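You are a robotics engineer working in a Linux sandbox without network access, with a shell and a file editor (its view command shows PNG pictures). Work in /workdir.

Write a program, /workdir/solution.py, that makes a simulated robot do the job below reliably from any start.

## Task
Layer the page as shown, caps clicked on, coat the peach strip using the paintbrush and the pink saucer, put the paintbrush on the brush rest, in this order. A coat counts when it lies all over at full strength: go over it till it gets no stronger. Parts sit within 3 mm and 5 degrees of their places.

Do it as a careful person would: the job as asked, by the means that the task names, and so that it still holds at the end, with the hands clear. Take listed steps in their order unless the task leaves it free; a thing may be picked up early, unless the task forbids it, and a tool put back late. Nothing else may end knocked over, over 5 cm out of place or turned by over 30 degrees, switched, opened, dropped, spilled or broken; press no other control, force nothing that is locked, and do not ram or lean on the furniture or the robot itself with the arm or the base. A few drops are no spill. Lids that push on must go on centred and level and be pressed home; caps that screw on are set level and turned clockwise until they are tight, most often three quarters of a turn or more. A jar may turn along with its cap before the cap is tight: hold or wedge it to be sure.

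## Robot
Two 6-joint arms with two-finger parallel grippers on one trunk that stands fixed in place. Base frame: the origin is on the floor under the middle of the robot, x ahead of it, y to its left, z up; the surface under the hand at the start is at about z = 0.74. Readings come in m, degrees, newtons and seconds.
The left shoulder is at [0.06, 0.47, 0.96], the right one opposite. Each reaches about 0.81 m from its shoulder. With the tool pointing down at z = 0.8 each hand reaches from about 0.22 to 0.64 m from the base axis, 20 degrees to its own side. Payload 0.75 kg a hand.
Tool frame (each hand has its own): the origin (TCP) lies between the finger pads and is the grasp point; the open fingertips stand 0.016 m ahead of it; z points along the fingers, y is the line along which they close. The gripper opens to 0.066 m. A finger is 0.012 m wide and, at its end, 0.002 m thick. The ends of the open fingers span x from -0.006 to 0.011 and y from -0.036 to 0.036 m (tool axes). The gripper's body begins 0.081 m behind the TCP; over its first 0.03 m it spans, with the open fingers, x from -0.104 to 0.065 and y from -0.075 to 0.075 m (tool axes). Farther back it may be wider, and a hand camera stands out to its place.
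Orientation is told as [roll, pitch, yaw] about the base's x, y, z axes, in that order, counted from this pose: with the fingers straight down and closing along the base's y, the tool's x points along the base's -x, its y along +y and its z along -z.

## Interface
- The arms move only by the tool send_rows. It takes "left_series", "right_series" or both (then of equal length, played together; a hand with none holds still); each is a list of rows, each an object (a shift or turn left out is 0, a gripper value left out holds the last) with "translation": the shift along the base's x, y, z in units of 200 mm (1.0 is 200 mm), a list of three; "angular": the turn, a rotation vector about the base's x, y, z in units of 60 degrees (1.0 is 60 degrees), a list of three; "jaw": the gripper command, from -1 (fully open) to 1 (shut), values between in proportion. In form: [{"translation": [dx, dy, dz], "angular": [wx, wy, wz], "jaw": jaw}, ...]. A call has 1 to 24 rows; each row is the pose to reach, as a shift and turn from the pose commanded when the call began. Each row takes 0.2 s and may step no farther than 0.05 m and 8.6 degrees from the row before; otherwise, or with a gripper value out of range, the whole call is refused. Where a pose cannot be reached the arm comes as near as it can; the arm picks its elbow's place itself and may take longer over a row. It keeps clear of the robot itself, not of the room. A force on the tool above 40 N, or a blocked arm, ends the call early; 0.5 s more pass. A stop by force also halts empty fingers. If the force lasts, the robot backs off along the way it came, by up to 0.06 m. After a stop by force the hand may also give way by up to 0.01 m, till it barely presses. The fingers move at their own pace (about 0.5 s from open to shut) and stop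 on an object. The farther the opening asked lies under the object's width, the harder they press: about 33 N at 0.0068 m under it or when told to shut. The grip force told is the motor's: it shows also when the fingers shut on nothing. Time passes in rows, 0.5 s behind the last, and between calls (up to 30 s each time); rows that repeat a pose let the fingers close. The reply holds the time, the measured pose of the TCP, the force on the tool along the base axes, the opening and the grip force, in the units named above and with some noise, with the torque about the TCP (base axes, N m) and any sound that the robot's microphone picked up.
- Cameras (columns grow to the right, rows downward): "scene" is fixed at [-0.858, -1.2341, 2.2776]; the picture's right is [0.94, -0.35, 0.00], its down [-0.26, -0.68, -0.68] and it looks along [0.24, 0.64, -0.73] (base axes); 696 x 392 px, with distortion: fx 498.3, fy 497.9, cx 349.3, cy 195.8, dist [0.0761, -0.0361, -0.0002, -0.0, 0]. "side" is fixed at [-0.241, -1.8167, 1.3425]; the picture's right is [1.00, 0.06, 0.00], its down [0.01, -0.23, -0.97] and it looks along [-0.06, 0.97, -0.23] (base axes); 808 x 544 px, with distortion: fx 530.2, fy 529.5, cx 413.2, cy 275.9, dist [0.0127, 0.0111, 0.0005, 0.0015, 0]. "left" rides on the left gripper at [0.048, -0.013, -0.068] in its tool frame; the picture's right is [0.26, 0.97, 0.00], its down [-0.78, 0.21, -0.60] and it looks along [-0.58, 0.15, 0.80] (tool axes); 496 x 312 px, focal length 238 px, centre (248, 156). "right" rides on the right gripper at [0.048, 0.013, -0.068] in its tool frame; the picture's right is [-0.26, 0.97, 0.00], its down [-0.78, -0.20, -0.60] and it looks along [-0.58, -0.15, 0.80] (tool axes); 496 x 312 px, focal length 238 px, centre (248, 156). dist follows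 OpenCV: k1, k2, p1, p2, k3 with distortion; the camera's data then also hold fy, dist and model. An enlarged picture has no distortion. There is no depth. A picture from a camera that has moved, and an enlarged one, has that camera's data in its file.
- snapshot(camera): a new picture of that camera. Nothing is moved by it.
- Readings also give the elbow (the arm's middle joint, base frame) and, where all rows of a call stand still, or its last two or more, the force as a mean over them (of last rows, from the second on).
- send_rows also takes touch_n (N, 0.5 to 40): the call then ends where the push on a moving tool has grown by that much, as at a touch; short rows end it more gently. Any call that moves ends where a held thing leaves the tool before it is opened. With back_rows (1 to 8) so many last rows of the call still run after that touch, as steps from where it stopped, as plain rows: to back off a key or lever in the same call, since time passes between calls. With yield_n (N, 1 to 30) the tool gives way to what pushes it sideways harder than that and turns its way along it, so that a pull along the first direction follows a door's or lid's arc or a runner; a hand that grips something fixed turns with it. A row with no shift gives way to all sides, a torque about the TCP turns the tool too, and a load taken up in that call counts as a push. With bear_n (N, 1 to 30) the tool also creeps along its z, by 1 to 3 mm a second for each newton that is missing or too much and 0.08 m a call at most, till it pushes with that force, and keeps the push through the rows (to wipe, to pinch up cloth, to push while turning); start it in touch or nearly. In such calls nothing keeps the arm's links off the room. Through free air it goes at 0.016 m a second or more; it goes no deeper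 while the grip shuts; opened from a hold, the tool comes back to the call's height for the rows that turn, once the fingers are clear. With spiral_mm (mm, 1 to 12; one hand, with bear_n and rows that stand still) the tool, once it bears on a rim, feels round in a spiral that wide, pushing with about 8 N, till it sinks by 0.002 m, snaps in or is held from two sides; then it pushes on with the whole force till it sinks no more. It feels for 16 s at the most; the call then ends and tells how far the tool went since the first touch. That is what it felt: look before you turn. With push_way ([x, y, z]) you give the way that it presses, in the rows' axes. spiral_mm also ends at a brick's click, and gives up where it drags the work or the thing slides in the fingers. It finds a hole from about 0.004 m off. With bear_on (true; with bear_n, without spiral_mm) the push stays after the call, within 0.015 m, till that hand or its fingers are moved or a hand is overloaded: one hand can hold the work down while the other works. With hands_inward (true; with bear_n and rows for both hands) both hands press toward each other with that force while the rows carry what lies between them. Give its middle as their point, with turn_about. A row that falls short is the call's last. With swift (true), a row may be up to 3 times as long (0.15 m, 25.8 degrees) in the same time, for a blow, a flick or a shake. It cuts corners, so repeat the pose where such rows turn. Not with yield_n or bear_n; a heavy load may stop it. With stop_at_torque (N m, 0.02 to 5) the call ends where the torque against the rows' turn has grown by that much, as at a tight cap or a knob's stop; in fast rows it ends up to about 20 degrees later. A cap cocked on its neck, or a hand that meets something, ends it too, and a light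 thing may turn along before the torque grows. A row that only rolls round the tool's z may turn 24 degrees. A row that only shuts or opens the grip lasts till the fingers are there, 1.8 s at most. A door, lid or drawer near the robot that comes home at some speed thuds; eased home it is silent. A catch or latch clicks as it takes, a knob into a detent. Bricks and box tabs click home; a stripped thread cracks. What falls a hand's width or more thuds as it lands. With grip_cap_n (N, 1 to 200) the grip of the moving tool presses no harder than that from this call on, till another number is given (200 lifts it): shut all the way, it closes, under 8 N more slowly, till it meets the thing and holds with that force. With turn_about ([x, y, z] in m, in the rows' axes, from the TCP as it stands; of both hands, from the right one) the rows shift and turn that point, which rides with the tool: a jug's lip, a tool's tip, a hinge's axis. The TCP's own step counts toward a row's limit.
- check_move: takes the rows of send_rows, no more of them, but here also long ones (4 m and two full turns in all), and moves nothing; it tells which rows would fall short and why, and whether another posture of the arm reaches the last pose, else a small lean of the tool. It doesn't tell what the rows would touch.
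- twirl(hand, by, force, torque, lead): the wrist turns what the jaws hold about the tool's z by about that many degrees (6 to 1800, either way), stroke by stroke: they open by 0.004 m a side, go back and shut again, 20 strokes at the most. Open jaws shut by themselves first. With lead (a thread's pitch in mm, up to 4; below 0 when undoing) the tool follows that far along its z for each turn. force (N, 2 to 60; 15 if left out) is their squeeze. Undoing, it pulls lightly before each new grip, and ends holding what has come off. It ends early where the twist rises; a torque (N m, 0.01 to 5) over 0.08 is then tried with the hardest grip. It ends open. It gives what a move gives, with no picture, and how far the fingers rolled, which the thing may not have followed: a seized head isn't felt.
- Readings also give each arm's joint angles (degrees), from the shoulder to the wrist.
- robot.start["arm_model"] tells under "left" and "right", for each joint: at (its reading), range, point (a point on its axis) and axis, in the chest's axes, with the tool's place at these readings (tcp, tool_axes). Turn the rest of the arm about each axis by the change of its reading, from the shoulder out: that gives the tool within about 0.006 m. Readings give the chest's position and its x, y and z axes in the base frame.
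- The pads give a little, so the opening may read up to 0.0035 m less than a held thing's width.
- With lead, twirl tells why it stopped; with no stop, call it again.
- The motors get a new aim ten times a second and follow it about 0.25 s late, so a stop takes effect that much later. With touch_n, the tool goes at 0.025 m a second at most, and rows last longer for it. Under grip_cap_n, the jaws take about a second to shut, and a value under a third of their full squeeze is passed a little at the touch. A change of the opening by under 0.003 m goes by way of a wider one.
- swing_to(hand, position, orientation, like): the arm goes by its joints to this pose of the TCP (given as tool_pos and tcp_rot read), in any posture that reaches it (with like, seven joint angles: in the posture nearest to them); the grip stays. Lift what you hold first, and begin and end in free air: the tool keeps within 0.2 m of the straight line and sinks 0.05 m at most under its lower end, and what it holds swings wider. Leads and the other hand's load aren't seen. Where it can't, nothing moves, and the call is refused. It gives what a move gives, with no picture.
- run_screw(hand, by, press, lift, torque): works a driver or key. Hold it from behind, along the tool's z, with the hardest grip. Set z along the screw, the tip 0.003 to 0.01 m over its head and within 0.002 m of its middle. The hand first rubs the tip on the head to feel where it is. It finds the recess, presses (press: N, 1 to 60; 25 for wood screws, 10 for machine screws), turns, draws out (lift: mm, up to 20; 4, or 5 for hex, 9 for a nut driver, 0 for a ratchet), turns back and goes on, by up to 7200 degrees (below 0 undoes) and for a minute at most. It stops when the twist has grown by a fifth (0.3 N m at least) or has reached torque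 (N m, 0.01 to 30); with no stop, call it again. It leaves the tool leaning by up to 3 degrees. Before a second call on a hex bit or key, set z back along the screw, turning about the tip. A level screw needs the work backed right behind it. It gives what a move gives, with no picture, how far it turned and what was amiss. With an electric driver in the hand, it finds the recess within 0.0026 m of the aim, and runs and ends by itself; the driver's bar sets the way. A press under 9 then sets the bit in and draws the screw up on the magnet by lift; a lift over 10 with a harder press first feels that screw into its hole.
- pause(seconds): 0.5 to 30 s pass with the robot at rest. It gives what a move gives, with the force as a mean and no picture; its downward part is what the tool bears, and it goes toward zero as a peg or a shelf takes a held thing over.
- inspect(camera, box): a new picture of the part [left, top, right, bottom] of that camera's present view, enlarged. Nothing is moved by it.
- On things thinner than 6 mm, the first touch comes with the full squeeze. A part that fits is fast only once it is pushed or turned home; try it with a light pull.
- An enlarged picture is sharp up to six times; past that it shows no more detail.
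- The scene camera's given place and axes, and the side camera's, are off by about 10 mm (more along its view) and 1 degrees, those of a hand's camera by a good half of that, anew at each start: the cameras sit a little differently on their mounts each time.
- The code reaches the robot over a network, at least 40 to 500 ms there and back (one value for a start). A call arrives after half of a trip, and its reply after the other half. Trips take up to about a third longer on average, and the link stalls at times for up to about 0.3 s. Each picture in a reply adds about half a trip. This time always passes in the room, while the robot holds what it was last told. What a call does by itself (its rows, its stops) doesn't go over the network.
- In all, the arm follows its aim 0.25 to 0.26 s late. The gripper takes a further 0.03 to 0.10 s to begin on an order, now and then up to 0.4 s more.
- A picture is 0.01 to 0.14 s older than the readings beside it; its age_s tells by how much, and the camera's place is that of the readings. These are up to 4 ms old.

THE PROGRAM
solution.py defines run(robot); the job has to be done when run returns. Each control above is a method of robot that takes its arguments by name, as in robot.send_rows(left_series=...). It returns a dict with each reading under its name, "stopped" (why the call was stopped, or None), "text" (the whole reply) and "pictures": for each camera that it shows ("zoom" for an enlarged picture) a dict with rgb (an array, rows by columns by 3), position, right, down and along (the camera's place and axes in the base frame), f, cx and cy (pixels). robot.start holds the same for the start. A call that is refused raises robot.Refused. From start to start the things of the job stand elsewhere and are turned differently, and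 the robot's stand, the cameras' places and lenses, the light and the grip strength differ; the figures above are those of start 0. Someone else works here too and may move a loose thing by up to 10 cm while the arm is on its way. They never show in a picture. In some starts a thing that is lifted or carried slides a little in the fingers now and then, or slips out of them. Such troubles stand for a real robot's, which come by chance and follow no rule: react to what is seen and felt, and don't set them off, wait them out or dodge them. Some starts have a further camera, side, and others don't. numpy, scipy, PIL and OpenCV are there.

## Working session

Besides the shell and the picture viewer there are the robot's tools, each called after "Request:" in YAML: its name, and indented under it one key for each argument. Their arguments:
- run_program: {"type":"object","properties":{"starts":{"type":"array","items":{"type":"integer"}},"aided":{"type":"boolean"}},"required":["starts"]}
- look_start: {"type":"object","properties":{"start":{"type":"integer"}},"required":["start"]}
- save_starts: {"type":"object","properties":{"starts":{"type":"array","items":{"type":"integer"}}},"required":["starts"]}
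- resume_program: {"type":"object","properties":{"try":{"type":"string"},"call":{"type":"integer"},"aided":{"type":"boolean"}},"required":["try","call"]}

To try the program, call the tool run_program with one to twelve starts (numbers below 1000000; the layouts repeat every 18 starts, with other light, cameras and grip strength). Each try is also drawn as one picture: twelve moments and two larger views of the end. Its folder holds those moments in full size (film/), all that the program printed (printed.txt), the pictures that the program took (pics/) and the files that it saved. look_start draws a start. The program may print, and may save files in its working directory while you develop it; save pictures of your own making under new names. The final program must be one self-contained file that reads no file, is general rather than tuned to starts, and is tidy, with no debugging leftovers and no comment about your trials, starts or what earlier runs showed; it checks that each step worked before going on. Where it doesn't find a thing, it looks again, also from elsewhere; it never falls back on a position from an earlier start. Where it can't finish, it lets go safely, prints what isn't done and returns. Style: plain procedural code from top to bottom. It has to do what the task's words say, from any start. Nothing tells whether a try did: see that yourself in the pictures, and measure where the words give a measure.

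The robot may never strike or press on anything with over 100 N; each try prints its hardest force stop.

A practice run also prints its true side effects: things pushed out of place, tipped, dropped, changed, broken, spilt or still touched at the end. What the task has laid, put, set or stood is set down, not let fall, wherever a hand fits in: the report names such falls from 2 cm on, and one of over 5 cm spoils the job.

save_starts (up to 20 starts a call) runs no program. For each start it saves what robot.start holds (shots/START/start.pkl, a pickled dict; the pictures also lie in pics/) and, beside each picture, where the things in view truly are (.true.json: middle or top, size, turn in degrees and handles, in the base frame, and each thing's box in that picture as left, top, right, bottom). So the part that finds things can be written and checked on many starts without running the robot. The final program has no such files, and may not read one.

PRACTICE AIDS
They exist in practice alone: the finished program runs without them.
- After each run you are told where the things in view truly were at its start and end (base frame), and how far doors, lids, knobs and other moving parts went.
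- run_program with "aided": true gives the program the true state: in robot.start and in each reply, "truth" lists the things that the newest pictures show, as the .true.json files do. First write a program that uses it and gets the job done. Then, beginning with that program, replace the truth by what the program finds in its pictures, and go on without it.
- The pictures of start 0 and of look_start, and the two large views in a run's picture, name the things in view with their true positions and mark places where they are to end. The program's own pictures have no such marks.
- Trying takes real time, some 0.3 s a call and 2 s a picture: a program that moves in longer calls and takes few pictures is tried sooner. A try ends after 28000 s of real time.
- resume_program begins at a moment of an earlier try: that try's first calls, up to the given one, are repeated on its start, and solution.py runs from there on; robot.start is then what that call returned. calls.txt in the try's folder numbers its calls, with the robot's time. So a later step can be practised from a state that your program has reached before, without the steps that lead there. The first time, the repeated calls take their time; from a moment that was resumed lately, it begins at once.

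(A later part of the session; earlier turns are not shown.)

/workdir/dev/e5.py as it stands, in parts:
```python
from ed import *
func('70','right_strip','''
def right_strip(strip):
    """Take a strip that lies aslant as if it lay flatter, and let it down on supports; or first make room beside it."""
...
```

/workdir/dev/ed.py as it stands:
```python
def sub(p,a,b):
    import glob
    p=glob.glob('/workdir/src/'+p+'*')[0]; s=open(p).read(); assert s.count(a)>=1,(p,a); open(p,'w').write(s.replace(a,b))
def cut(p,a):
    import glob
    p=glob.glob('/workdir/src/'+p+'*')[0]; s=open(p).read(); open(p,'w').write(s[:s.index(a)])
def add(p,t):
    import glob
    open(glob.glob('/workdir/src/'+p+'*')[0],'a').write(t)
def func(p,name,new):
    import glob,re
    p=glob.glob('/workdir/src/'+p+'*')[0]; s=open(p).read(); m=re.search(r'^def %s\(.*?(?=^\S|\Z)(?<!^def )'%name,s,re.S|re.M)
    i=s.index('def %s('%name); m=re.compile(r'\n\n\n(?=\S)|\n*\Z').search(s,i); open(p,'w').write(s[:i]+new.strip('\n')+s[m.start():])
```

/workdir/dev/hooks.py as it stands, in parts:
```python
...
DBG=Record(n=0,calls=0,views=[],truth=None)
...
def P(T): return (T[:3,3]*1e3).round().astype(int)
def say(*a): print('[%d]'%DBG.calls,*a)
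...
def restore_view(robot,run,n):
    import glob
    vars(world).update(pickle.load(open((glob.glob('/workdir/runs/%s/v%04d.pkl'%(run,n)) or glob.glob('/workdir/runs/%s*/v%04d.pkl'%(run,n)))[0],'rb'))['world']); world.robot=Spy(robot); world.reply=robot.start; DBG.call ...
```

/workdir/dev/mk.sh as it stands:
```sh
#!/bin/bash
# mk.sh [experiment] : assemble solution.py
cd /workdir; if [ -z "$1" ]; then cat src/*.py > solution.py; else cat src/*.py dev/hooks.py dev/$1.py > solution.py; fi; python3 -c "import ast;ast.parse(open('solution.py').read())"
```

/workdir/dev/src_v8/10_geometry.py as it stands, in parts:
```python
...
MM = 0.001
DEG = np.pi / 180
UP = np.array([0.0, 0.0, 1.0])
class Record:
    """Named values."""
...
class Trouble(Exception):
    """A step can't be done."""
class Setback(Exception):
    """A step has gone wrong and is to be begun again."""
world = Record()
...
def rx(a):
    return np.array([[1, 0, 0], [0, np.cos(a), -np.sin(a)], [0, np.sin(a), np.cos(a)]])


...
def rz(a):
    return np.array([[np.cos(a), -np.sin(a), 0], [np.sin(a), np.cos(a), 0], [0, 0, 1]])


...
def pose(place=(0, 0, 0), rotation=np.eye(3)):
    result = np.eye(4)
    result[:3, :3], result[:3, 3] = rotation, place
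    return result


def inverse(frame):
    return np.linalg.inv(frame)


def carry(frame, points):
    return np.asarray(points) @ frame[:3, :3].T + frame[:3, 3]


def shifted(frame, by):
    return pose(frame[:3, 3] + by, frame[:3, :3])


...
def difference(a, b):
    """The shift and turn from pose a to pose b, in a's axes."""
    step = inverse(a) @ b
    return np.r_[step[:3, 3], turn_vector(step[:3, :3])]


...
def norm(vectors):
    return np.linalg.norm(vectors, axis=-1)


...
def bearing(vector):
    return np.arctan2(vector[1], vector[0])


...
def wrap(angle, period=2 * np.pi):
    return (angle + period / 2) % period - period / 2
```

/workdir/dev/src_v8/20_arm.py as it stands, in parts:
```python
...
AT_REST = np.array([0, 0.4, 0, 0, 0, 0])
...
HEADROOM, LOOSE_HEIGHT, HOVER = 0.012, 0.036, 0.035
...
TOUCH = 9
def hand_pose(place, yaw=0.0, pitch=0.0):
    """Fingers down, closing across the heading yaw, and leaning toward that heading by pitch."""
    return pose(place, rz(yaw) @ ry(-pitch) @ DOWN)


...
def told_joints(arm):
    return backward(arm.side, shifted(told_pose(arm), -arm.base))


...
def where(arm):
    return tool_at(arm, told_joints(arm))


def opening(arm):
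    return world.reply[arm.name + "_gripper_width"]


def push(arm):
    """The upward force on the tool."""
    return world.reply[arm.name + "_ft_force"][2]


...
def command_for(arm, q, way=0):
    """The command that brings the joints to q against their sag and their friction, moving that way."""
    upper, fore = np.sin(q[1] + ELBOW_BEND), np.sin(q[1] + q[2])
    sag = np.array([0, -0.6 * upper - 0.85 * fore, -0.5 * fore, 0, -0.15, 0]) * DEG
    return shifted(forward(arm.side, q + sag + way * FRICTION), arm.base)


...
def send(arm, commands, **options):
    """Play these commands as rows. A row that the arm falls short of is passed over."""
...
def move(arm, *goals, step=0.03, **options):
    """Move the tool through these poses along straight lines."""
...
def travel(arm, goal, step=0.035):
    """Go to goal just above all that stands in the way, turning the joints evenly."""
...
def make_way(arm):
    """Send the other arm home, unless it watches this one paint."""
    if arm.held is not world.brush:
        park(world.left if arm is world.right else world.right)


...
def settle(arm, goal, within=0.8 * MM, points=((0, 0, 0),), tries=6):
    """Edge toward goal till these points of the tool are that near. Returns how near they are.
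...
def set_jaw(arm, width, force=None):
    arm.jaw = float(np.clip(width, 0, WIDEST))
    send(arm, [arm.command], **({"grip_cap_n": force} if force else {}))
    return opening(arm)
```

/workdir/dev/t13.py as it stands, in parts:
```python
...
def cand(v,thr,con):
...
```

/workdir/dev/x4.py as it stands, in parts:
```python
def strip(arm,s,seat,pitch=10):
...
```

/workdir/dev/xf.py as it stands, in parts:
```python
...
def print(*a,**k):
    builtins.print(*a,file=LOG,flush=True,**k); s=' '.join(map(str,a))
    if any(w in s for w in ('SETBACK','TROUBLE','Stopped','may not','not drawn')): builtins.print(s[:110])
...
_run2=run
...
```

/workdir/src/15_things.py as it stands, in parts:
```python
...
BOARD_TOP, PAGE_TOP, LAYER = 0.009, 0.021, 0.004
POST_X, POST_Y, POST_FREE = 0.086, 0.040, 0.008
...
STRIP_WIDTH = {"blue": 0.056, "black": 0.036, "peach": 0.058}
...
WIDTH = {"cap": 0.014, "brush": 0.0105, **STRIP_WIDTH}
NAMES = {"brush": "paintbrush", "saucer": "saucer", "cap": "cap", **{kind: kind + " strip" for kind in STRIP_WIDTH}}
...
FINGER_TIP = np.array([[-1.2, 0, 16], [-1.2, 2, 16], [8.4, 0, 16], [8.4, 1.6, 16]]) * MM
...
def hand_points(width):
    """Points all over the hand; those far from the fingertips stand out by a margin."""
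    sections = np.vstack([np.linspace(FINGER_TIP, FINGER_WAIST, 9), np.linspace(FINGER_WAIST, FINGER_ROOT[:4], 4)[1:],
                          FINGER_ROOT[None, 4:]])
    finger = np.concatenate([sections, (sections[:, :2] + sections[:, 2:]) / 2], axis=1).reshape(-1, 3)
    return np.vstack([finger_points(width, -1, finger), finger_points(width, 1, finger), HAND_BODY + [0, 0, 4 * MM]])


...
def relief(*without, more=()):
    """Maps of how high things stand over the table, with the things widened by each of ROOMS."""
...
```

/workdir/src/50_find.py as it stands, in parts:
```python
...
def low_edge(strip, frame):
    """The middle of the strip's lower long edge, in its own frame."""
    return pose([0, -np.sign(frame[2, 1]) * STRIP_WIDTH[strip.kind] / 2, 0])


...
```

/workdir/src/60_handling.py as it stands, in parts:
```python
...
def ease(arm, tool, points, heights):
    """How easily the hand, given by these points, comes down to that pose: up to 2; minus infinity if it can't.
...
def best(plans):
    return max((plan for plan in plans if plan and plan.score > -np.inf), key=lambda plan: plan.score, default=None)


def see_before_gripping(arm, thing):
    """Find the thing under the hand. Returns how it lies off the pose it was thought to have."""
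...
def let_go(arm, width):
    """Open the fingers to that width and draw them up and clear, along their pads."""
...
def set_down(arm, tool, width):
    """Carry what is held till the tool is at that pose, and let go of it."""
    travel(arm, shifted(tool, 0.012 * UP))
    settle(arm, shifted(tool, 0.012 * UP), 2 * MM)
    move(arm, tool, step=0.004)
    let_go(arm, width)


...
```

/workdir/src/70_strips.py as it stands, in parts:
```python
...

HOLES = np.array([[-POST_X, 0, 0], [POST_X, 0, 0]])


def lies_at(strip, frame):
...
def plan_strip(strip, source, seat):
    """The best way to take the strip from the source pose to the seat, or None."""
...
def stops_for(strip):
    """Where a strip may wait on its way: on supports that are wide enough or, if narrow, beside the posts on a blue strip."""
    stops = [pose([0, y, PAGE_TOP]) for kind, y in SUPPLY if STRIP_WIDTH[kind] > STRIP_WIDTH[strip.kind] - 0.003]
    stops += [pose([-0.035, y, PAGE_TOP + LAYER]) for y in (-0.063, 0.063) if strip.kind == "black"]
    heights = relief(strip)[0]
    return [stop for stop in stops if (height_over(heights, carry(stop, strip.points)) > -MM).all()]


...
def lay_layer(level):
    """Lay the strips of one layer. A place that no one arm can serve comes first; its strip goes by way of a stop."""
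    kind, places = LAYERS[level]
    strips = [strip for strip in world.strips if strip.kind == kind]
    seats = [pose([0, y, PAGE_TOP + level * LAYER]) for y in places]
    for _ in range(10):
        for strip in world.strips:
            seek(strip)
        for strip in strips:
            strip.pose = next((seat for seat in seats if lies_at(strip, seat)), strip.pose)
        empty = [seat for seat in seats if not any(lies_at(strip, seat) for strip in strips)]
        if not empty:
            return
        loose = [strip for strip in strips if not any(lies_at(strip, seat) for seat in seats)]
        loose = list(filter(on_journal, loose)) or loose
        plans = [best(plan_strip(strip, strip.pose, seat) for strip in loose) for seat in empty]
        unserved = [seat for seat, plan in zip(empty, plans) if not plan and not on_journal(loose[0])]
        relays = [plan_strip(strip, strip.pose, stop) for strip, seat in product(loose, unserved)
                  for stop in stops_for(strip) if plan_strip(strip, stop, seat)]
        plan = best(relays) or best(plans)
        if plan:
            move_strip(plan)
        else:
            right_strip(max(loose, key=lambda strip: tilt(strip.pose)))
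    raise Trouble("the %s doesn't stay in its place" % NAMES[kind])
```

```bash
cd /workdir/dev; cat > e6.py <<'E'
from ed import *
func('70','right_strip','''
def plan_righting(strip):
    """A way to take a strip that lies aslant as if it lay flatter, and to let it down on supports; None if there is none."""
    roll, edge = np.arcsin(strip.pose[2, 1]), low_edge(strip, strip.pose)
    stops = [stop for stop in stops_for(strip) if stop[2, 3] == PAGE_TOP]
    for less, lift in product((10 * DEG, 16 * DEG, 22 * DEG), (0, 2 * MM, 4 * MM)):
        source = shifted(strip.pose @ edge @ pose(rotation=rx(-np.clip(roll, -less, less))) @ inverse(edge), lift * UP)
        plan = best(plan_strip(strip, source, stop) for stop in stops)
        if plan:
            plan.tool = shifted(plan.tool, -lift * UP)
            return plan


def draw_out(strip):
    """Hook a corner of the shut fingertips into the strip's near hole, and draw its end out from between its neighbours."""
    hole, heights, points, plans = carry(strip.pose, HOLES[0] + MM * UP), relief(strip), hand_points(0), []
    way = (DRAWN_OUT - strip.pose[0, 3]) * strip.pose[:3, 0] * [1, 1, 0]
    for arm, yaw, pitch in product((world.left, world.right), range(-90, 91, 30), (40, 32, 25)):
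        tool = hand_pose(hole, yaw * DEG, pitch * DEG) @ pose(-FINGER_TIP[2])
        score = sum(ease(arm, shifted(tool, share * way), points, heights) for share in (0, 0.5, 1)) + abs(yaw) / 60 + pitch / 20
        plans.append(Record(score=score, arm=arm, thing=strip, tool=tool, width=0))
    plan = best(plans)
    if plan:
        tool = reach_down(plan, FINGER_TIP[2:3])
        move(plan.arm, shifted(tool, -1.5 * MM * UP), shifted(tool, way - 1.5 * MM * UP), step=0.004)
        let_go(plan.arm, 0)


def free_strip(strip):
    """Deal with a strip that can't be taken to its place as it lies."""
    plan, low = plan_righting(strip), (strip.pose @ low_edge(strip, strip.pose))[2, 3] < BOARD_TOP + 0.006
    if strip.pose[0, 3] > DRAWN_OUT + 0.012 and (low or not plan):
        draw_out(strip)
    elif plan:
        take(plan)
        set_down(plan.arm, shifted(plan.seat @ plan.grip, plan.drop * UP), plan.width)
    strip.lost = True
''')
sub('70','right_strip(max(','free_strip(max(')
sub('70','''HOLES = np.array([[-POST_X, 0, 0], [POST_X, 0, 0]])
''','''HOLES = np.array([[-POST_X, 0, 0], [POST_X, 0, 0]])
DRAWN_OUT = -0.054
''')
sub('70','''raise Trouble("the %s doesn't stay in its place" % NAMES[kind])''','''raise Trouble("the %s can't be brought to its place" % NAMES[kind])''')
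func('60','take','''
def reach_down(plan, points):
    """Look at plan.thing once more, and bring these points of the hand to just over their places. Returns the tool's goal."""
    arm, thing = plan.arm, plan.thing
    make_way(arm)
    arm.jaw = max(plan.width, 0.038)
    travel(arm, shifted(plan.tool, HOVER * UP))
    moved = see_before_gripping(arm, thing)
    thing.pose, tool = moved @ thing.pose, moved @ plan.tool
    if norm(tool[:3, 3] - plan.tool[:3, 3]) > 8 * MM:
        raise Setback("the %s has moved" % NAMES[thing.kind])
    arm.jaw = plan.width
    world.failures.append(plan.tool)
    move(arm, shifted(tool, 0.012 * UP), step=0.01)
    if settle(arm, shifted(tool, 0.012 * UP), 2 * MM, points) > 6 * MM:
        raise Setback("the hand doesn't get to the " + NAMES[thing.kind])
    return tool


def take(plan):
    """Pick up plan.thing with plan.arm at plan.tool, coming with the fingers plan.width apart."""
    arm, thing = plan.arm, plan.thing
    tool = reach_down(plan, FINGER_TIP)
    move(arm, tool, step=0.005)
    settle(arm, tool, MM, FINGER_TIP, 3)
    if push(arm) > TOUCH:
        send(arm, [command_for(arm, told_joints(arm), AT_REST)])
    set_jaw(arm, 0, 10 if thing.kind in STRIP_WIDTH else 200)
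    if abs(opening(arm) + 0.002 - WIDTH[thing.kind]) > 0.005:
        thing.lost = True
        let_go(arm, plan.width)
        raise Setback("the fingers missed the " + NAMES[thing.kind])
    world.failures.pop()
    arm.held, arm.source = thing, Record(pose=thing.pose, tool=tool, width=plan.width)
    arm.grip = inverse(thing.pose) @ tool @ pose(difference(tool, where(arm))[:3] * [1, 0, 1])
''')
E
python3 e6.py; cat > xvx.py <<'E'
import glob
CAND=[l.split() for l in open('/workdir/dev/cand.txt')]
_keep3=keep_trying; DBG.skip=0; DBG.only=1; DBG.most=20
def keep_trying(step,*a):
    if DBG.skip>0: DBG.skip-=1; return
    if DBG.only<=0: builtins.print('DONE'); raise SystemExit
    DBG.only-=1
    return _keep3(step,*a)
def set_up(robot):
    pos=np.array(next(iter(robot.start['pictures'].values()))['position'])
    for r,n in CAND:
        d=pickle.load(open('/workdir/runs/%s/v%04d.pkl'%(r,int(n)),'rb'))
        if norm(np.array(d['picture']['position'])-pos)<.0006: break
    else: raise RuntimeError('no view')
    builtins.print('from',r,n); restore_view(robot.r,r,int(n)); DBG.skip=world.done
    DBG.J=pickle.load(open('/workdir/dev/truth18.pkl','rb'))[int(r.split('start')[1])%18][1]; DBG.tr=tr
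def run(robot): _run2(robot)
_reach_down=reach_down
def reach_down(plan,points):
    if plan.width==0: T=plan.tool; z=T[:3,2]; yaw=bearing(T[:,1])-np.pi/2; say('DRAW',plan.arm.name,P(plan.thing.pose),'yaw %d pitch %d'%(wrap(yaw)/DEG,np.arcsin(z@rz(yaw)[:,0])/DEG),'score %.2f'%plan.score)
    return _reach_down(plan,points)
E
cat xf.py xvx.py > xv.py; printf '075_start89 117\n075_start76 266\n075_start85 103\n074_start71 143\n' > cand.txt; ls ../runs/075_start89/v0117.pkl ../runs/075_start76/v0266.pkl ../runs/075_start85/v0103.pkl; cd ..; dev/mk.sh xv
```

```text
../runs/075_start76/v0266.pkl
../runs/075_start85/v0103.pkl
../runs/075_start89/v0117.pkl
```

Request:
resume_program:
  try: "075_start85"
  call: 103
  aided: true

```text
start 85: the program ran to its end; ended at 346 s after 74 calls; force stops 0; side effects: none; picture: runs/076_start85/film.png
truly, at the start (base frame, m): blue strip middle [0.54, 0.375, 0.763], turned -90.0 degrees; blue strip middle [0.54, 0.0, 0.763], turned -90.0 degrees; black strip middle [0.54, 0.455, 0.763], turned -90.0 degrees; black strip middle [0.54, 0.525, 0.763], turned -90.0 degrees; peach strip middle [0.54, 0.288, 0.763], turned -90.0 degrees; post cap middle [0.364, 0.009, 0.746], turned 94.0 degrees; post cap middle [0.362, 0.115, 0.746], turned -33.0 degrees; post cap middle [0.431, -0.106, 0.755], turned 98.0 degrees; paintbrush middle [0.482, -0.06, 0.768], turned -38.0 degrees; pink saucer middle [0.573, -0.202, 0.755], turned -112.0 degrees; brush rest top [0.515, -0.085, 0.765], turned 90.0 degrees; paintbrush bristles middle [0.564, -0.125, 0.764], turned to -0.3 degrees (shut -45.0, open 45.0); journal with brass posts middle [0.54, 0.15, 0.765], turned -90.0 degrees; brown work board middle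 [0.54, 0.15, 0.755], turned -90.0 degrees
truly, at the end (base frame, m): blue strip middle [0.539, 0.11, 0.763], turned -90.0 degrees; blue strip middle [0.539, 0.19, 0.763], turned -90.0 degrees; black strip middle [0.54, 0.455, 0.763], turned -90.0 degrees; black strip middle [0.54, 0.525, 0.763], turned -90.0 degrees; peach strip middle [0.54, 0.29, 0.763], turned -92.0 degrees; post cap middle [0.425, -0.262, 0.755], turned 142.0 degrees; paintbrush middle [0.542, -0.345, 0.747], turned -15.0 degrees; pink saucer middle [0.573, -0.202, 0.755], turned -112.0 degrees; brush rest top [0.515, -0.085, 0.765], turned 90.0 degrees; journal with brass posts middle [0.54, 0.15, 0.765], turned -90.0 degrees; brown work board middle [0.54, 0.15, 0.755], turned -90.0 degrees; leaflet middle [0.881, 0.086, 0.873], turned -86.0 degrees; paintbrush bristles middle [0.643, -0.372, 0.746], turned to 0.1 degrees (shut -45.0, open 45.0)
truly, parts that move: paintbrush bristles turns from -45 (shut) to 45 (open) degrees: -0.3 at the start, -0.8 to 0.1 on the way, 0.1 at the end
from 075_start85 103
DONE
```

Request:
resume_program:
  try: "075_start89"
  call: 117
  aided: true

```text
start 89: the program ran to its end; ended at 369 s after 75 calls; force stops 0; side effects: none; picture: runs/077_start89/film.png
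truly, at the start (base frame, m): blue strip middle [0.44, 0.175, 0.763], turned -90.0 degrees; blue strip middle [0.44, -0.2, 0.763], turned -90.0 degrees; black strip middle [0.44, 0.255, 0.763], turned -90.0 degrees; black strip middle [0.44, 0.325, 0.763], turned -90.0 degrees; peach strip middle [0.44, 0.088, 0.763], turned -90.0 degrees; post cap middle [0.266, -0.243, 0.746], turned -118.0 degrees; post cap middle [0.27, -0.159, 0.746], turned -47.0 degrees; post cap middle [0.323, -0.524, 0.746], turned 4.0 degrees; post cap middle [0.293, -0.374, 0.755], turned 114.0 degrees; post cap middle [0.555, -0.486, 0.746], turned 33.0 degrees; post cap middle [0.363, -0.53, 0.746], turned -10.0 degrees; paintbrush middle [0.314, -0.316, 0.756], turned 102.0 degrees; pink saucer middle [0.508, -0.412, 0.755], turned 165.0 degrees; brush rest top [0.415, -0.285, 0.765], turned 90.0 degrees; paintbrush bristles middle [0.293, -0.214, 0.754], turned to 0.1 degrees (shut -45.0, open 45.0); journal with brass posts middle [0.44, -0.05, 0.765], turned -90.0 degrees
truly, at the end (base frame, m): blue strip middle [0.44, -0.01, 0.763], turned -90.0 degrees; blue strip middle [0.441, -0.09, 0.763], turned -90.0 degrees; black strip middle [0.44, 0.255, 0.763], turned -90.0 degrees; black strip middle [0.44, 0.325, 0.763], turned -90.0 degrees; peach strip middle [0.437, 0.103, 0.763], turned -80.0 degrees; post cap middle [0.266, -0.243, 0.746], turned -118.0 degrees; post cap middle [0.27, -0.159, 0.746], turned -47.0 degrees; post cap middle [0.323, -0.524, 0.746], turned 4.0 degrees; post cap middle [0.293, -0.374, 0.755], turned 114.0 degrees; post cap middle [0.555, -0.486, 0.746], turned 33.0 degrees; post cap middle [0.363, -0.53, 0.746], turned -10.0 degrees; paintbrush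 middle [0.477, -0.576, 0.747], turned 15.0 degrees; pink saucer middle [0.508, -0.412, 0.755], turned 165.0 degrees; brush rest top [0.415, -0.285, 0.765], turned 90.0 degrees; journal with brass posts middle [0.44, -0.05, 0.765], turned -90.0 degrees; brown work board middle [0.44, -0.05, 0.755], turned -90.0 degrees
truly, parts that move: paintbrush bristles turns from -45 (shut) to 45 (open) degrees: 0.1 at the start, 0.1 to 0.1 on the way, 0.1 at the end
from 075_start89 117
[150] SETBACK the fingers missed the blue strip
DONE
```

```bash
cd /workdir; for r in 076 077; do grep -v "sight\|CKPT" runs/${r}_*/log.txt | cut -c1-110; done
```

```text
[103] STEP lay_layer [0] t=199
[111]   loc fit_aslant blue [ 1.1  3.1 -0.8  3.8 -0.1  0.5] 5 0.83 False
[111]   loc fit_aslant blue [  6.5 -13.3  -6.1 -20.6   0.1  -0.1] 86 0.86 True
[111]   loc fit_aslant blue [ 1.8 -1.7 -4.4  6.4 -2.2  2.2] 16 0.25 False
[111]   loc fit_aslant blue [ 7.4 -6.1 -0.3 -8.7 -1.  -1.4] 19 0.19 False
[111]   loc fit_aslant blue [-2.4  0.1 -8.8 16.6 -0.7  1.8] 37 0.73 True
[111]   loc fit_aslant blue [  3.6 -14.7 -10.1 -36.9  -2.3  -1.2] 57 0.66 True
[111]   loc fit_aslant blue [ 0.4  2.2 -6.3 13.9 -0.2  0.7] 10 0.77 False
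[111]   loc fit_aslant blue [ -9.1 -13.    2.3 -10.3   0.7  -0.1] 41 0.49 True
[111]   loc fit_aslant blue [ 2.4  1.2 -6.  12.7  0.6  0.6] 91 0.86 True
[111]   loc fit_aslant blue [  0.8   6.2 -10.1  24.7   0.2  -0. ] 198 0.77 True
[111]   loc fit_aslant blue [ 0.1  0.   0.  -0.  -0.   0. ] 2 1.00 False
[111]   loc fit_aslant blue [ 4.8  5.8 -9.8 24.2 -0.5 -0.7] 92 0.87 True
[111]   loc fit_aslant blue [  1.4  -8.7 -11.7 -30.3   0.9   0.5] 81 0.84 True
[111] FIND blue True [   8 -103   14] 0 9
[111] DRAW left [   8 -103   14] yaw -90 pitch 39 score 9.50
[113]   loc see_before_g blue [ 0.   0.  -0.   0.  -0.1  0.1] 77 0.93 True
[114]   settle 1.0 mm 0
  [115] let go [-136.1  -98.2   33. ] F [0.8, -1.0, 1.5] None w 0.0 6.8
[125]   loc fit_aslant blue [ 0.1 -2.  -2.3 -5.8 -1.1  0.6] 294 0.95 True
[125]   loc fit_aslant blue [ 3.6  1.9 -0.9  3.3 -0.   0.1] 4 1.00 False
[125]   loc fit_aslant blue [  8.7 -13.7  -6.2 -21.8  -1.1  -0.8] 64 0.93 True
[125]   loc fit_aslant blue [ 0.2  0.4 -7.8 15.2  1.1 -1.2] 11 0.30 False
[125]   loc fit_aslant blue [  9.5 -16.3  -6.  -31.8  -1.8  -0.7] 41 0.62 True
[125]   loc fit_aslant blue [-0.1  0.8 -1.   2.4  0.2 -0.2] 7 0.54 False
[125]   loc fit_aslant blue [ -3.2 -11.9   3.6  -0.9   0.2  -0.3] 27 0.47 True
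[125]   loc fit_aslant blue [-0.9 -2.2 -9.6 15.7  1.9 -2.2] 37 0.77 True
[125]   loc fit_aslant blue [ -2.1 -12.   12.6   9.    0.1  -0.5] 35 0.52 True
[125]   loc fit_aslant blue [  1.8 -12.6  -5.6 -28.4  -1.9   1.5] 254 0.77 False
[125]   loc fit_aslant blue [-10.5   6.4 -10.   24.6   0.7  -0.3] 209 0.81 True
[125]   loc fit_aslant blue [  0.5 -13.8  -5.2 -30.3  -0.5   0.5] 256 0.76 False
[125]   loc fit_aslant blue [  0.2   9.3 -11.4  30.9   0.9  -0.3] 212 0.72 True
[125]   loc fit_aslant blue [ 1.   3.5 -4.  10.  -0.2 -0.2] 58 0.92 True
[125]   loc fit_aslant blue [ -2.4   4.7 -10.6 -18.4   0.4   0.4] 60 0.94 True
[125]   loc fit_aslant blue [-3.8  7.4 -4.1 11.8 -0.2  0.2] 57 0.80 True
[125]   loc fit_aslant blue [  0.2   1.6 -11.4 -21.2  -0.3  -0.2] 48 0.76 True
[125]   loc fit_aslant blue [ 1.4  6.1 -6.5 17.7 -0.1  0.1] 54 0.81 True
[125]   loc fit_aslant blue [ 0.2  1.3 -1.7 -1.4 -0.2 -0.3] 33 0.54 True
[125]   loc fit_aslant blue [ 4.3  1.7 -7.3 15.9 -0.3 -0.3] 59 0.80 True
[125]   loc fit_aslant blue [ 8.4  0.8 -1.6 -1.9 -0.5 -0.3] 4 0.12 False
[125]   loc fit_aslant blue [  0.9   4.1   9.4 -15.6  -0.6  -0.2] 117 0.36 False
[125]   loc fit_aslant blue [  0.8   4.4   9.2 -14.6  -0.5  -0.1] 117 0.36 False
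[125]   loc fit_aslant blue [ 0.7  0.5  0.8 -1.3  0.  -0.1] 2 1.00 False
[125]   loc fit_aslant blue [ 7.5  7.1 -7.3 22.7 -0.2  0.6] 32 0.47 True
[125]   loc fit_aslant blue [ -1.6  -3.5 -15.3 -32.1   1.7   1. ] 48 0.94 True
[125]   loc fit_aslant blue [ 0.7 -4.  -2.3 -7.6  2.8 -2. ] 164 0.59 False
[125]   loc fit_aslant blue [ 3.4 -0.7 -3.6 -8.2 -1.9  2.4] 214 0.69 False
[125]   loc fit_aslant blue [13.9 -4.4 -1.4  0.5 -0.7  1.5] 67 0.40 False
[125] FIND blue True [ -49 -102   14] -1 11
[125] TAKE left blue [ -49 -102   14] tilt 10 yaw 0 pitch 19 w 0.066 score 2.62
[127]   loc see_before_g blue [-0.1  0.5 -1.1 -2.  -0.5  0.3] 141 0.97 True
[128]   settle 1.8 mm 0
[132]   settle 1.4 mm 3
[133]   held 0.0554 [-0.3  0.9  0.7  1.8 -0.5 -0.9]
[134]   settle 1.4 mm 0
  [135] let go [-75.6 225.   40.5] F [0.4, -1.4, 0.4] None w 0.055 9.0
[144]   loc fit_aslant blue [-2.1 -3.9 -0.2 -2.4  0.6  0.8] 38 0.51 True
[144]   loc fit_aslant blue [  2.8  -1.9  -8.8 -18.7  -0.    1.6] 245 0.98 True
[144]   loc fit_aslant blue [2.  6.2 1.6 4.  0.1 0.4] 163 0.63 False
[144]   loc fit_aslant blue [  1.8  -9.3 -11.6 -31.    1.4   0.2] 235 0.94 True
[144]   loc fit_aslant blue [ -1.7   4.   -6.8 -11.5  -0.3  -4.6] 26 0.43 False
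[144]   loc fit_aslant blue [ 4.8  1.4 -7.7 16.3 -1.7 -0.7] 146 0.43 False
[144]   loc fit_aslant blue [ 1.4  4.9 -9.8 22.9 -2.4  0.2] 178 0.99 True
[144]   loc fit_aslant blue [-0.1 -3.9 -2.5  2.8  0.  -0.2] 41 0.98 True
[144]   loc fit_aslant blue [10.3 -4.1 -1.7  0.6 -0.2 -0.3] 46 0.81 True
[144]   loc fit_aslant blue [1.9 8.  0.8 9.2 0.4 0.4] 162 0.63 False
[144]   loc fit_aslant blue [  0.2  -3.4  -8.  -17.6   1.1  -0.4] 239 0.95 True
[144] FIND blue True [ -1 224  23] -1 0
[144] TAKE left blue [ -1 224  23] tilt 0 yaw 0 pitch 10 w 0.066 score 6.30
[146]   loc see_before_g blue [-0.1  0.2 -1.  -0.1 -0.4  0.1] 123 0.95 True
[147]   settle 0.3 mm 0
[148]   settle 0.9 mm 0
[149]   held 0.0554 [-0.5  0.2  1.4  0.  -0.4 -0.1]
[151]   grip blue [ 0.9  0.2 -0.7 -0.1  0.1  0.2]
[156]   settle 0.7 mm 5
  [157] let go [-28.8  40.1  39.8] F [0.1, 0.1, 0.3] None w 0.0554 8.9
[160]   loc move_strip blue [ 1.5  0.5 -0.5 -0.3 -0.2  0.1] 128 0.98 True
[160] TAKE left blue [ 12 150  26] tilt 0 yaw 1 pitch 10 w 0.066 score 4.29
[162]   loc see_before_g blue [ 0.4  0.1 -0.2 -0.3 -0.1  0.1] 129 1.00 True
[163]   settle 1.3 mm 0
[166]   settle 0.4 mm 2
[167]   held 0.0554 [ 0.   0.1  0.3  0.3 -0.1 -0.2]
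[169]   grip blue [ 2.   0.   0.5 -0.2 -0.2 -0.5]
[173]   settle 0.6 mm 4
  [174] let go [-30.8 -40.2  40.9] F [-1.7, 2.5, 0.3] None w 0.0554 9.1
[177]   loc move_strip blue [ 1.  -0.1 -0.5 -0.2 -0.1 -0.1] 126 0.96 True
[117] STEP lay_layer [0] t=214
[124]   loc fit_aslant blue [ 0. -0.  0. -0.  0.  0.] 236 0.96 True
[124]   loc fit_aslant blue [ 0.  -0.1  0.1 -0.2  0.   0. ] 236 0.96 True
[124]   loc fit_aslant blue [ 0. -0.  0. -0. -0. -0.] 236 0.96 True
[124]   loc fit_aslant blue [ 0.1 -0.1  0.1 -0.2  0.   0. ] 236 0.96 True
[124]   loc fit_aslant blue [ 0.  -0.   0.1 -0.1  0.   0. ] 236 0.96 True
[124]   loc fit_aslant blue [ 0.9  7.2 -9.3 23.2  1.  -0.4] 86 0.91 True
[124]   loc fit_aslant blue [  0.9   0.   -9.1 -17.8   0.2  -0.2] 91 0.96 True
[124]   loc fit_aslant blue [  1.1  14.2 -11.7  38.3   0.   -0.2] 71 0.91 True
[124]   loc fit_aslant blue [  3.5  -4.5 -10.9 -25.    0.8  -0. ] 77 0.79 True
[124]   loc fit_aslant blue [-0.8 -0.2  0.6 -1.6  0.3  0. ] 199 0.83 True
[124]   loc fit_aslant blue [ 0.   0.1 -0.1  0.   0.4  0.1] 198 0.83 True
[124]   loc fit_aslant blue [ 0. -0.  0. -0.  0.  0.] 236 0.96 True
[124]   loc fit_aslant blue [-0.5  1.5 -1.4  4.1  0.7  0.2] 204 0.83 True
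[124]   loc fit_aslant blue [ 0.  -0.   0.1 -0.1  0.   0. ] 236 0.96 True
[124]   loc fit_aslant blue [-9.5  0.1 -0.1  0.6  0.1  0.1] 192 0.80 True
[124]   loc fit_aslant blue [-0.4 -0.2  0.4 -0.9  0.6  0.3] 185 0.78 True
[124]   loc fit_aslant blue [-9.8  2.1 -1.7  5.7  0.2  0.1] 206 0.82 True
[124]   loc fit_aslant blue [ 9.6  0.  -0.3  0.   0.6  0.3] 198 0.82 True
[124]   loc fit_aslant blue [20.9  0.2 -0.5  0.   0.4  0.1] 198 0.83 True
[124]   loc fit_aslant blue [ 9.8  0.2 -0.3  0.4  0.2 -0. ] 198 0.83 True
[124]   loc fit_aslant blue [ 5.4 -0.7 -4.  -8.4 -0.4  0. ] 137 0.54 False
[124]   loc fit_aslant blue [ 0.  -0.   0.1 -0.1  0.   0. ] 236 0.96 True
[124]   loc fit_aslant blue [ 0.  -0.   0.1 -0.1  0.   0. ] 236 0.96 True
[124]   loc fit_aslant blue [ 0.  -0.   0.  -0.1 -0.  -0. ] 236 0.96 True
[124]   loc fit_aslant blue [ 0.  -0.   0.1 -0.1  0.   0. ] 236 0.96 True
[124]   loc fit_aslant blue [ 0.  -0.   0.1 -0.1  0.   0. ] 236 0.96 True
[124]   loc fit_aslant blue [ 0.  -0.   0.1 -0.1  0.   0. ] 236 0.96 True
[124]   loc fit_aslant blue [-0.4  0.1 -0.1  0.1  0.  -0. ] 199 0.84 True
[124]   loc fit_aslant blue [ 0.  -0.   0.1 -0.1 -0.  -0. ] 236 0.96 True
[124]   loc fit_aslant blue [ 0.1 -0.   0.1 -0.1  0.   0. ] 236 0.96 True
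[124]   loc fit_aslant blue [ 0.  -0.   0.1 -0.1 -0.  -0. ] 236 0.96 True
[124]   loc fit_aslant blue [-9.2  0.  -0.   0.3  0.1  0. ] 192 0.80 True
[124]   loc fit_aslant blue [-9.1  0.  -0.1  0.4  0.2  0. ] 192 0.80 True
[124]   loc fit_aslant blue [ 0.  -0.  -0.1 -0.  -0.3 -0.2] 193 0.80 True
[124]   loc fit_aslant blue [-9.1  0.1 -0.   0.4  0.3  0.1] 193 0.80 True
[124]   loc fit_aslant blue [10.   0.1 -0.2  0.2  0.1  0. ] 197 0.83 True
[124]   loc fit_aslant blue [21.   0.1 -0.2  0.1  0.   0. ] 197 0.83 True
[124]   loc fit_aslant blue [10.   0.1 -0.2  0.1  0.   0. ] 198 0.84 True
[124]   loc fit_aslant blue [-0.3  0.1 -0.1  0.2  0.  -0. ] 199 0.84 True
[124]   loc fit_aslant blue [ 0.  -0.   0.1 -0.1  0.   0. ] 236 0.96 True
[124]   loc fit_aslant blue [ 0.  -0.   0.1 -0.1  0.   0. ] 236 0.96 True
[124]   loc fit_aslant blue [ 0.  -0.   0.1 -0.1  0.   0. ] 236 0.96 True
[124]   loc fit_aslant blue [ 0.  -0.   0.1 -0.1  0.   0. ] 236 0.96 True
[124]   loc fit_aslant blue [ 0.  -0.   0.1 -0.1  0.   0. ] 236 0.96 True
[124] FIND blue True [  5 181  19] -2 21
[124] DRAW left [  5 181  19] yaw -90 pitch 39 score 9.47
[126]   loc fit_aslant blue [-1.2 -1.8 -0.6 -0.1 -0.3  0.7] 109 0.96 True
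[130]   settle 0.4 mm 3
  [131] let go [-138.2  187.6   35.5] F [-0.2, 0.1, 1.9] None w 0.0 4.2
[140]   loc fit_aslant blue [-0.1 -0.   0.2 -0.5 -0.   0. ] 147 0.94 True
[140]   loc fit_aslant blue [-0.2 -0.   0.9 -1.8  0.4 -0. ] 147 0.95 True
[140]   loc fit_aslant blue [ 0.1  0.  -0.2  0.4  0.2  0.1] 147 0.94 True
[140]   loc fit_aslant blue [ 1.   7.4 -9.6 24.1  0.6 -0.3] 80 0.90 True
[140]   loc fit_aslant blue [ 0.   3.4 -4.7 -6.9 -0.2 -0.1] 46 0.88 True
[140]   loc fit_aslant blue [  1.   12.7 -11.6  35.6   0.   -0.4] 69 0.93 True
[140]   loc fit_aslant blue [  4.2  -5.6 -10.  -24.2   0.6   0.1] 74 0.94 True
[140]   loc fit_aslant blue [-0.1  0.  -0.1  0.3  0.  -0. ] 151 0.94 True
[140]   loc fit_aslant blue [ 0.1 -0.1  0.3 -0.8  0.5  0.1] 148 0.94 True
[140]   loc fit_aslant blue [ 0.1 -0.   0.1 -0.3  0.2  0.1] 148 0.94 True
[140]   loc fit_aslant blue [ 0.2 -1.9 -1.8  2.3  0.2 -1.3] 187 0.74 True
[140]   loc fit_aslant blue [-8.1  6.5 -4.4 15.8  0.1 -0.1] 199 0.78 False
[140]   loc fit_aslant blue [ -9.4  -4.4 -14.  -30.1   0.5   0.1] 193 0.74 False
[140]   loc fit_aslant blue [ 0.1 -0.  -0.1  0.2 -0.1 -0. ] 155 0.92 True
[140]   loc fit_aslant blue [ 0.1 -0.  -0.1  0.2 -0.  -0. ] 156 0.92 True
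[140]   loc fit_aslant blue [-0.2 -0.1  0.2 -0.5 -0.1 -0.1] 148 0.94 True
[140]   loc fit_aslant blue [ 0.2  0.  -0.1  0.2 -0.1 -0. ] 154 0.92 True
[140]   loc fit_aslant blue [-0.4 -0.1  0.7 -1.4 -0.2 -0.2] 143 0.94 True
[140]   loc fit_aslant blue [ 0.2  0.  -0.1  0.1 -0.  -0. ] 152 0.78 False
[140]   loc fit_aslant blue [ 0.2  0.  -0.1  0.1 -0.  -0. ] 153 0.78 False
[140]   loc fit_aslant blue [ 0.1  0.  -0.  -0.   0.  -0. ] 143 0.79 False
[140]   loc fit_aslant blue [ 0.  -0.1  0.4 -0.8  0.   0.2] 116 0.87 True
[140]   loc fit_aslant blue [ 0.1 -0.   0.3 -0.5  0.1  0.2] 118 0.87 True
[140]   loc fit_aslant blue [-0.  -0.1  0.2 -0.5 -0.1  0. ] 115 0.86 True
[140]   loc fit_aslant blue [ 0.  -0.1  0.5 -0.9  0.   0.2] 115 0.86 True
[140]   loc fit_aslant blue [-0.   0.  -0.2  0.4 -0.  -0.1] 158 0.77 False
[140]   loc fit_aslant blue [ 1.6  4.  -3.5 10.7 -0.5 -0.1] 189 0.73 True
[140]   loc fit_aslant blue [-9.  11.  -4.5 24.  -0.2 -0.2] 195 0.74 False
[140] FIND blue True [-50 182  17] -1 16
[140] TAKE left blue [-50 182  17] tilt 15 yaw 0 pitch -1 w 0.066 score 3.75
[143]   loc fit_aslant blue [-1.9 -0.5  1.1 -2.2 -0.8 -0.4] 160 0.95 True
[144]   settle 1.3 mm 0
[146]   settle 2.6 mm 1
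  [148] let go [-118.1  186.5   36.4] F [0.9, -0.6, 0.1] [-0.72, 0.86, 0.95] w 0.0 26.1
[150] SETBACK the fingers missed the blue strip
[157]   loc fit_aslant blue [ 0.  -0.   0.2 -0.3  0.2  0.1] 235 0.89 True
[157]   loc fit_aslant blue [ 0.1 -0.   0.3 -0.4  0.2  0.1] 235 0.89 True
[157]   loc fit_aslant blue [ 0.  -0.   0.2 -0.2  0.2  0.1] 237 0.89 True
[157]   loc fit_aslant blue [ 0.1 -0.   0.3 -0.3  0.2  0.1] 235 0.89 True
[157]   loc fit_aslant blue [ 0.  -0.   0.2 -0.2  0.2  0.1] 237 0.89 True
[157]   loc fit_aslant blue [ 0.7  9.1 -7.8 21.1  0.5 -0.1] 97 0.93 True
[157]   loc fit_aslant blue [-0.2  1.3 -4.7 -8.5 -0.4 -0.5] 59 0.94 True
[157]   loc fit_aslant blue [ 1.  15.1 -9.1 32.3  0.6 -0.1] 95 0.91 True
[157]   loc fit_aslant blue [  2.7  -4.2 -10.5 -23.8   0.5   0.3] 94 0.91 True
[157]   loc fit_aslant blue [-0.  -0.   0.3 -0.6  0.   0. ] 174 0.75 True
[157]   loc fit_aslant blue [ 0.7  0.1 -0.2  0.5  0.4  0.1] 185 0.76 True
[157]   loc fit_aslant blue [ 0.  -0.   0.2 -0.2  0.2  0.1] 237 0.89 True
[157]   loc fit_aslant blue [ 0.5  0.  -0.1  0.3  0.2  0.1] 186 0.77 True
[157]   loc fit_aslant blue [ 0.  -0.   0.2 -0.2  0.2  0.1] 237 0.89 True
[157]   loc fit_aslant blue [-9.7  0.1 -0.5  0.1 -0.4 -0.1] 189 0.81 True
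[157]   loc fit_aslant blue [-9.6 15.1 -2.5 31.4 -0.  -0.4] 270 0.91 True
[157]   loc fit_aslant blue [ -7.8 -11.7 -17.1 -42.6   0.5   0.2] 219 0.81 True
[157]   loc fit_aslant blue [10.3 -0.2  0.9 -1.3  0.1  0.1] 175 0.75 True
[157]   loc fit_aslant blue [11.4  0.   0.   0.6  0.1 -0.1] 172 0.73 True
[157]   loc fit_aslant blue [10.4 -0.   0.1  0.3  0.5  0.2] 177 0.74 True
[157]   loc fit_aslant blue [ 0.  -0.   0.3 -0.4  0.2  0.1] 235 0.89 True
[157]   loc fit_aslant blue [ 0.  -0.   0.3 -0.4  0.2  0.1] 235 0.89 True
[157]   loc fit_aslant blue [ 0.  -0.   0.3 -0.4  0.2  0.1] 235 0.89 True
[157]   loc fit_aslant blue [ 0.  -0.   0.2 -0.3  0.2  0.1] 235 0.89 True
[157]   loc fit_aslant blue [ 0.  -0.   0.3 -0.4  0.2  0.1] 236 0.89 True
[157]   loc fit_aslant blue [  0.3  -3.6  -7.8 -18.    0.2   0.4] 97 0.92 True
[157]   loc fit_aslant blue [ 0.3 -0.   0.   0.   0.   0. ] 180 0.76 True
[157]   loc fit_aslant blue [ 0.4 -0.   0.1 -0.1  0.   0. ] 181 0.76 True
[157]   loc fit_aslant blue [-0.1 -0.   0.3 -0.5 -0.  -0. ] 174 0.76 True
[157]   loc fit_aslant blue [ 0.3 -0.   0.   0.   0.   0. ] 182 0.76 True
[157]   loc fit_aslant blue [ 0.  -0.   0.3 -0.4  0.2  0.1] 235 0.89 True
[157]   loc fit_aslant blue [-12.1  -0.    0.3  -1.4  -0.5  -0.2] 200 0.86 True
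[157]   loc fit_aslant blue [-12.1  -0.    0.2  -1.3  -0.5  -0.2] 201 0.86 True
[157]   loc fit_aslant blue [-12.1  -0.    0.2  -1.2  -0.5  -0.2] 202 0.86 True
[157]   loc fit_aslant blue [-0.1 -0.   0.   0.1 -0.  -0. ] 241 0.90 True
[157]   loc fit_aslant blue [ 1.1  7.4 -7.9 19.8  0.7 -0.3] 81 0.92 True
[157]   loc fit_aslant blue [  0.2  -3.8  -8.3 -19.1   0.5   0.5] 98 0.94 True
[157]   loc fit_aslant blue [ 0.  -0.   0.2 -0.3  0.2  0.1] 235 0.89 True
[157]   loc fit_aslant blue [ 0.1 -0.   0.2 -0.3  0.2  0.1] 235 0.89 True
[157]   loc fit_aslant blue [ 0.  -0.   0.3 -0.4  0.2  0.1] 235 0.89 True
[157]   loc fit_aslant blue [ 0.  -0.   0.2 -0.3  0.2  0.1] 237 0.89 True
[157]   loc fit_aslant blue [ 0.  -0.   0.3 -0.3  0.2  0.1] 235 0.89 True
[157] FIND blue True [-50 175  17] 4 17
[157] TAKE left blue [-50 175  17] tilt 16 yaw 4 pitch 9 w 0.066 score 4.61
[160]   loc fit_aslant blue [-1.2 -0.6  1.7 -3.   0.6  0. ] 136 0.88 True
[162]   settle 1.3 mm 1
[165]   settle 1.2 mm 2
[167]   held 0.0554 [-0.3  0.4 -2.9  3.   0.6 -0.6]
[169]   grip blue [ 0.5  1.1  0.5  1.4 -0.5  0.3]
[173]   settle 0.5 mm 4
  [174] let go [-70.5 223.6  43.7] F [1.3, -0.6, -1.0] None w 0.0554 9.4
[177]   loc move_strip blue [ 1.1 -0.8  0.7  0.4  0.1  0.1] 138 0.97 True
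[177] TAKE left blue [  1 224  22] tilt 0 yaw 0 pitch 9 w 0.066 score 6.17
[179]   loc see_before_g blue [-0.2 -0.1  0.   0.  -0.2  0. ] 122 0.97 True
[180]   settle 1.3 mm 0
[181]   settle 0.8 mm 0
[182]   held 0.0554 [-0.4 -0.1 -1.6 -0.  -0.2 -0. ]
[184]   grip blue [ 1.3  0.4 -0.5  0.4 -0.1 -0.5]
[188]   settle 0.8 mm 4
  [189] let go [-29.2  38.6  42.4] F [-0.9, 2.9, -0.9] None w 0.0554 9.6
[192]   loc move_strip blue [ 2.4 -0.7 -0.4 -0.3  0.2 -0. ] 122 0.98 True
```

Request:
resume_program:
  try: "075_start76"
  call: 266
  aided: true

```text
start 76: the program ran to its end; ended at 763 s after 67 calls; force stops 0; side effects: none; picture: runs/078_start76/film.png
truly, at the start (base frame, m): blue strip middle [0.54, 0.175, 0.763], turned -90.0 degrees; blue strip middle [0.54, -0.2, 0.763], turned -90.0 degrees; black strip middle [0.54, 0.255, 0.763], turned -90.0 degrees; black strip middle [0.54, 0.325, 0.763], turned -90.0 degrees; peach strip middle [0.54, 0.088, 0.763], turned -90.0 degrees; post cap middle [0.402, -0.341, 0.755], turned 114.0 degrees; post cap middle [0.608, -0.264, 0.755], turned -167.0 degrees; post cap middle [0.354, -0.07, 0.746], turned -26.0 degrees; post cap middle [0.571, -0.253, 0.755], turned 94.0 degrees; post cap middle [0.443, -0.146, 0.755], turned -25.0 degrees; post cap middle [0.407, -0.379, 0.755], turned -78.0 degrees; paintbrush middle [0.517, -0.285, 0.77], turned 0.0 degrees; pink saucer middle [0.682, -0.378, 0.755], turned -63.0 degrees; brush rest top [0.515, -0.285, 0.765], turned 90.0 degrees; journal with brass posts middle [0.54, -0.05, 0.765], turned -90.0 degrees; brown work board middle [0.54, -0.05, 0.755], turned -90.0 degrees
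truly, at the end (base frame, m): blue strip middle [0.54, -0.011, 0.763], turned -90.0 degrees; blue strip middle [0.54, -0.09, 0.763], turned -90.0 degrees; black strip middle [0.539, -0.09, 0.767], turned -90.0 degrees; black strip middle [0.539, -0.011, 0.767], turned -89.0 degrees; peach strip middle [0.539, -0.051, 0.771], turned -90.0 degrees; post cap middle [0.402, -0.341, 0.755], turned 114.0 degrees; post cap middle [0.608, -0.264, 0.755], turned -166.0 degrees; post cap middle [0.407, -0.379, 0.755], turned -78.0 degrees; paintbrush middle [0.517, -0.285, 0.77], turned 0.0 degrees; pink saucer middle [0.682, -0.378, 0.755], turned -63.0 degrees; brush rest top [0.515, -0.285, 0.765], turned 90.0 degrees; journal with brass posts middle [0.539, -0.051, 0.765], turned -90.0 degrees; brown work board middle [0.54, -0.05, 0.755], turned -90.0 degrees; paintbrush bristles middle [0.622, -0.285, 0.771], turned to 0.1 degrees (shut -45.0, open 45.0); leaflet middle [0.844, -0.001, 0.873], turned -95.0 degrees
truly, parts that move: paintbrush bristles turns from -45 (shut) to 45 (open) degrees: 0.1 at the start, 0.1 to 0.1 on the way, 0.1 at the end
from 075_start76 266
DONE
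```

Request:
resume_program:
  try: "074_start71"
  call: 143
  aided: true

```text
start 71: the program ran to its end; ended at 501 s after 65 calls; force stops 0; side effects: none; picture: runs/079_start71/film.png
truly, at the start (base frame, m): blue strip middle [0.44, 0.175, 0.763], turned -90.0 degrees; blue strip middle [0.44, -0.2, 0.763], turned -90.0 degrees; black strip middle [0.44, 0.255, 0.763], turned -90.0 degrees; black strip middle [0.44, 0.325, 0.763], turned -90.0 degrees; peach strip middle [0.44, 0.088, 0.763], turned -90.0 degrees; post cap middle [0.323, -0.524, 0.746], turned 4.0 degrees; post cap middle [0.293, -0.374, 0.755], turned 114.0 degrees; post cap middle [0.555, -0.486, 0.746], turned 33.0 degrees; post cap middle [0.363, -0.53, 0.746], turned -10.0 degrees; paintbrush middle [0.314, -0.316, 0.756], turned 102.0 degrees; pink saucer middle [0.508, -0.412, 0.755], turned 165.0 degrees; brush rest top [0.415, -0.285, 0.765], turned 90.0 degrees; paintbrush bristles middle [0.293, -0.214, 0.754], turned to 0.1 degrees (shut -45.0, open 45.0); journal with brass posts middle [0.44, -0.05, 0.765], turned -90.0 degrees; brown work board middle [0.44, -0.05, 0.755], turned -90.0 degrees
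truly, at the end (base frame, m): blue strip middle [0.44, -0.01, 0.763], turned -90.0 degrees; blue strip middle [0.439, -0.091, 0.763], turned -90.0 degrees; black strip middle [0.449, 0.235, 0.76], turned -90.0 degrees; black strip middle [0.44, -0.011, 0.767], turned -90.0 degrees; peach strip middle [0.44, 0.088, 0.763], turned -90.0 degrees; post cap middle [0.323, -0.524, 0.746], turned 4.0 degrees; post cap middle [0.293, -0.374, 0.755], turned 114.0 degrees; post cap middle [0.555, -0.486, 0.746], turned 33.0 degrees; post cap middle [0.363, -0.53, 0.746], turned -10.0 degrees; paintbrush middle [0.479, -0.577, 0.747], turned 15.0 degrees; pink saucer middle [0.508, -0.412, 0.755], turned 165.0 degrees; brush rest top [0.415, -0.285, 0.765], turned 90.0 degrees; journal with brass posts middle [0.44, -0.05, 0.765], turned -90.0 degrees; brown work board middle [0.44, -0.05, 0.755], turned -90.0 degrees; paintbrush bristles middle [0.58, -0.55, 0.746], turned to 0.1 degrees (shut -45.0, open 45.0)
truly, parts that move: paintbrush bristles turns from -45 (shut) to 45 (open) degrees: 0.1 at the start, 0.1 to 0.1 on the way, 0.1 at the end
from 074_start71 143
[145] SETBACK the black strip has moved
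[154] SETBACK the black strip has moved
[163] SETBACK the black strip has moved
[172] SETBACK the black strip has moved
[181] SETBACK the black strip has moved
[190] SETBACK the black strip has moved
[199] SETBACK the black strip has moved
[208] SETBACK the black strip has moved
[208] TROUBLE the black strip has moved
Stopped: the black strip has moved. Not done: laying the black layer; laying the peach layer; capping post 1; 
DONE
```

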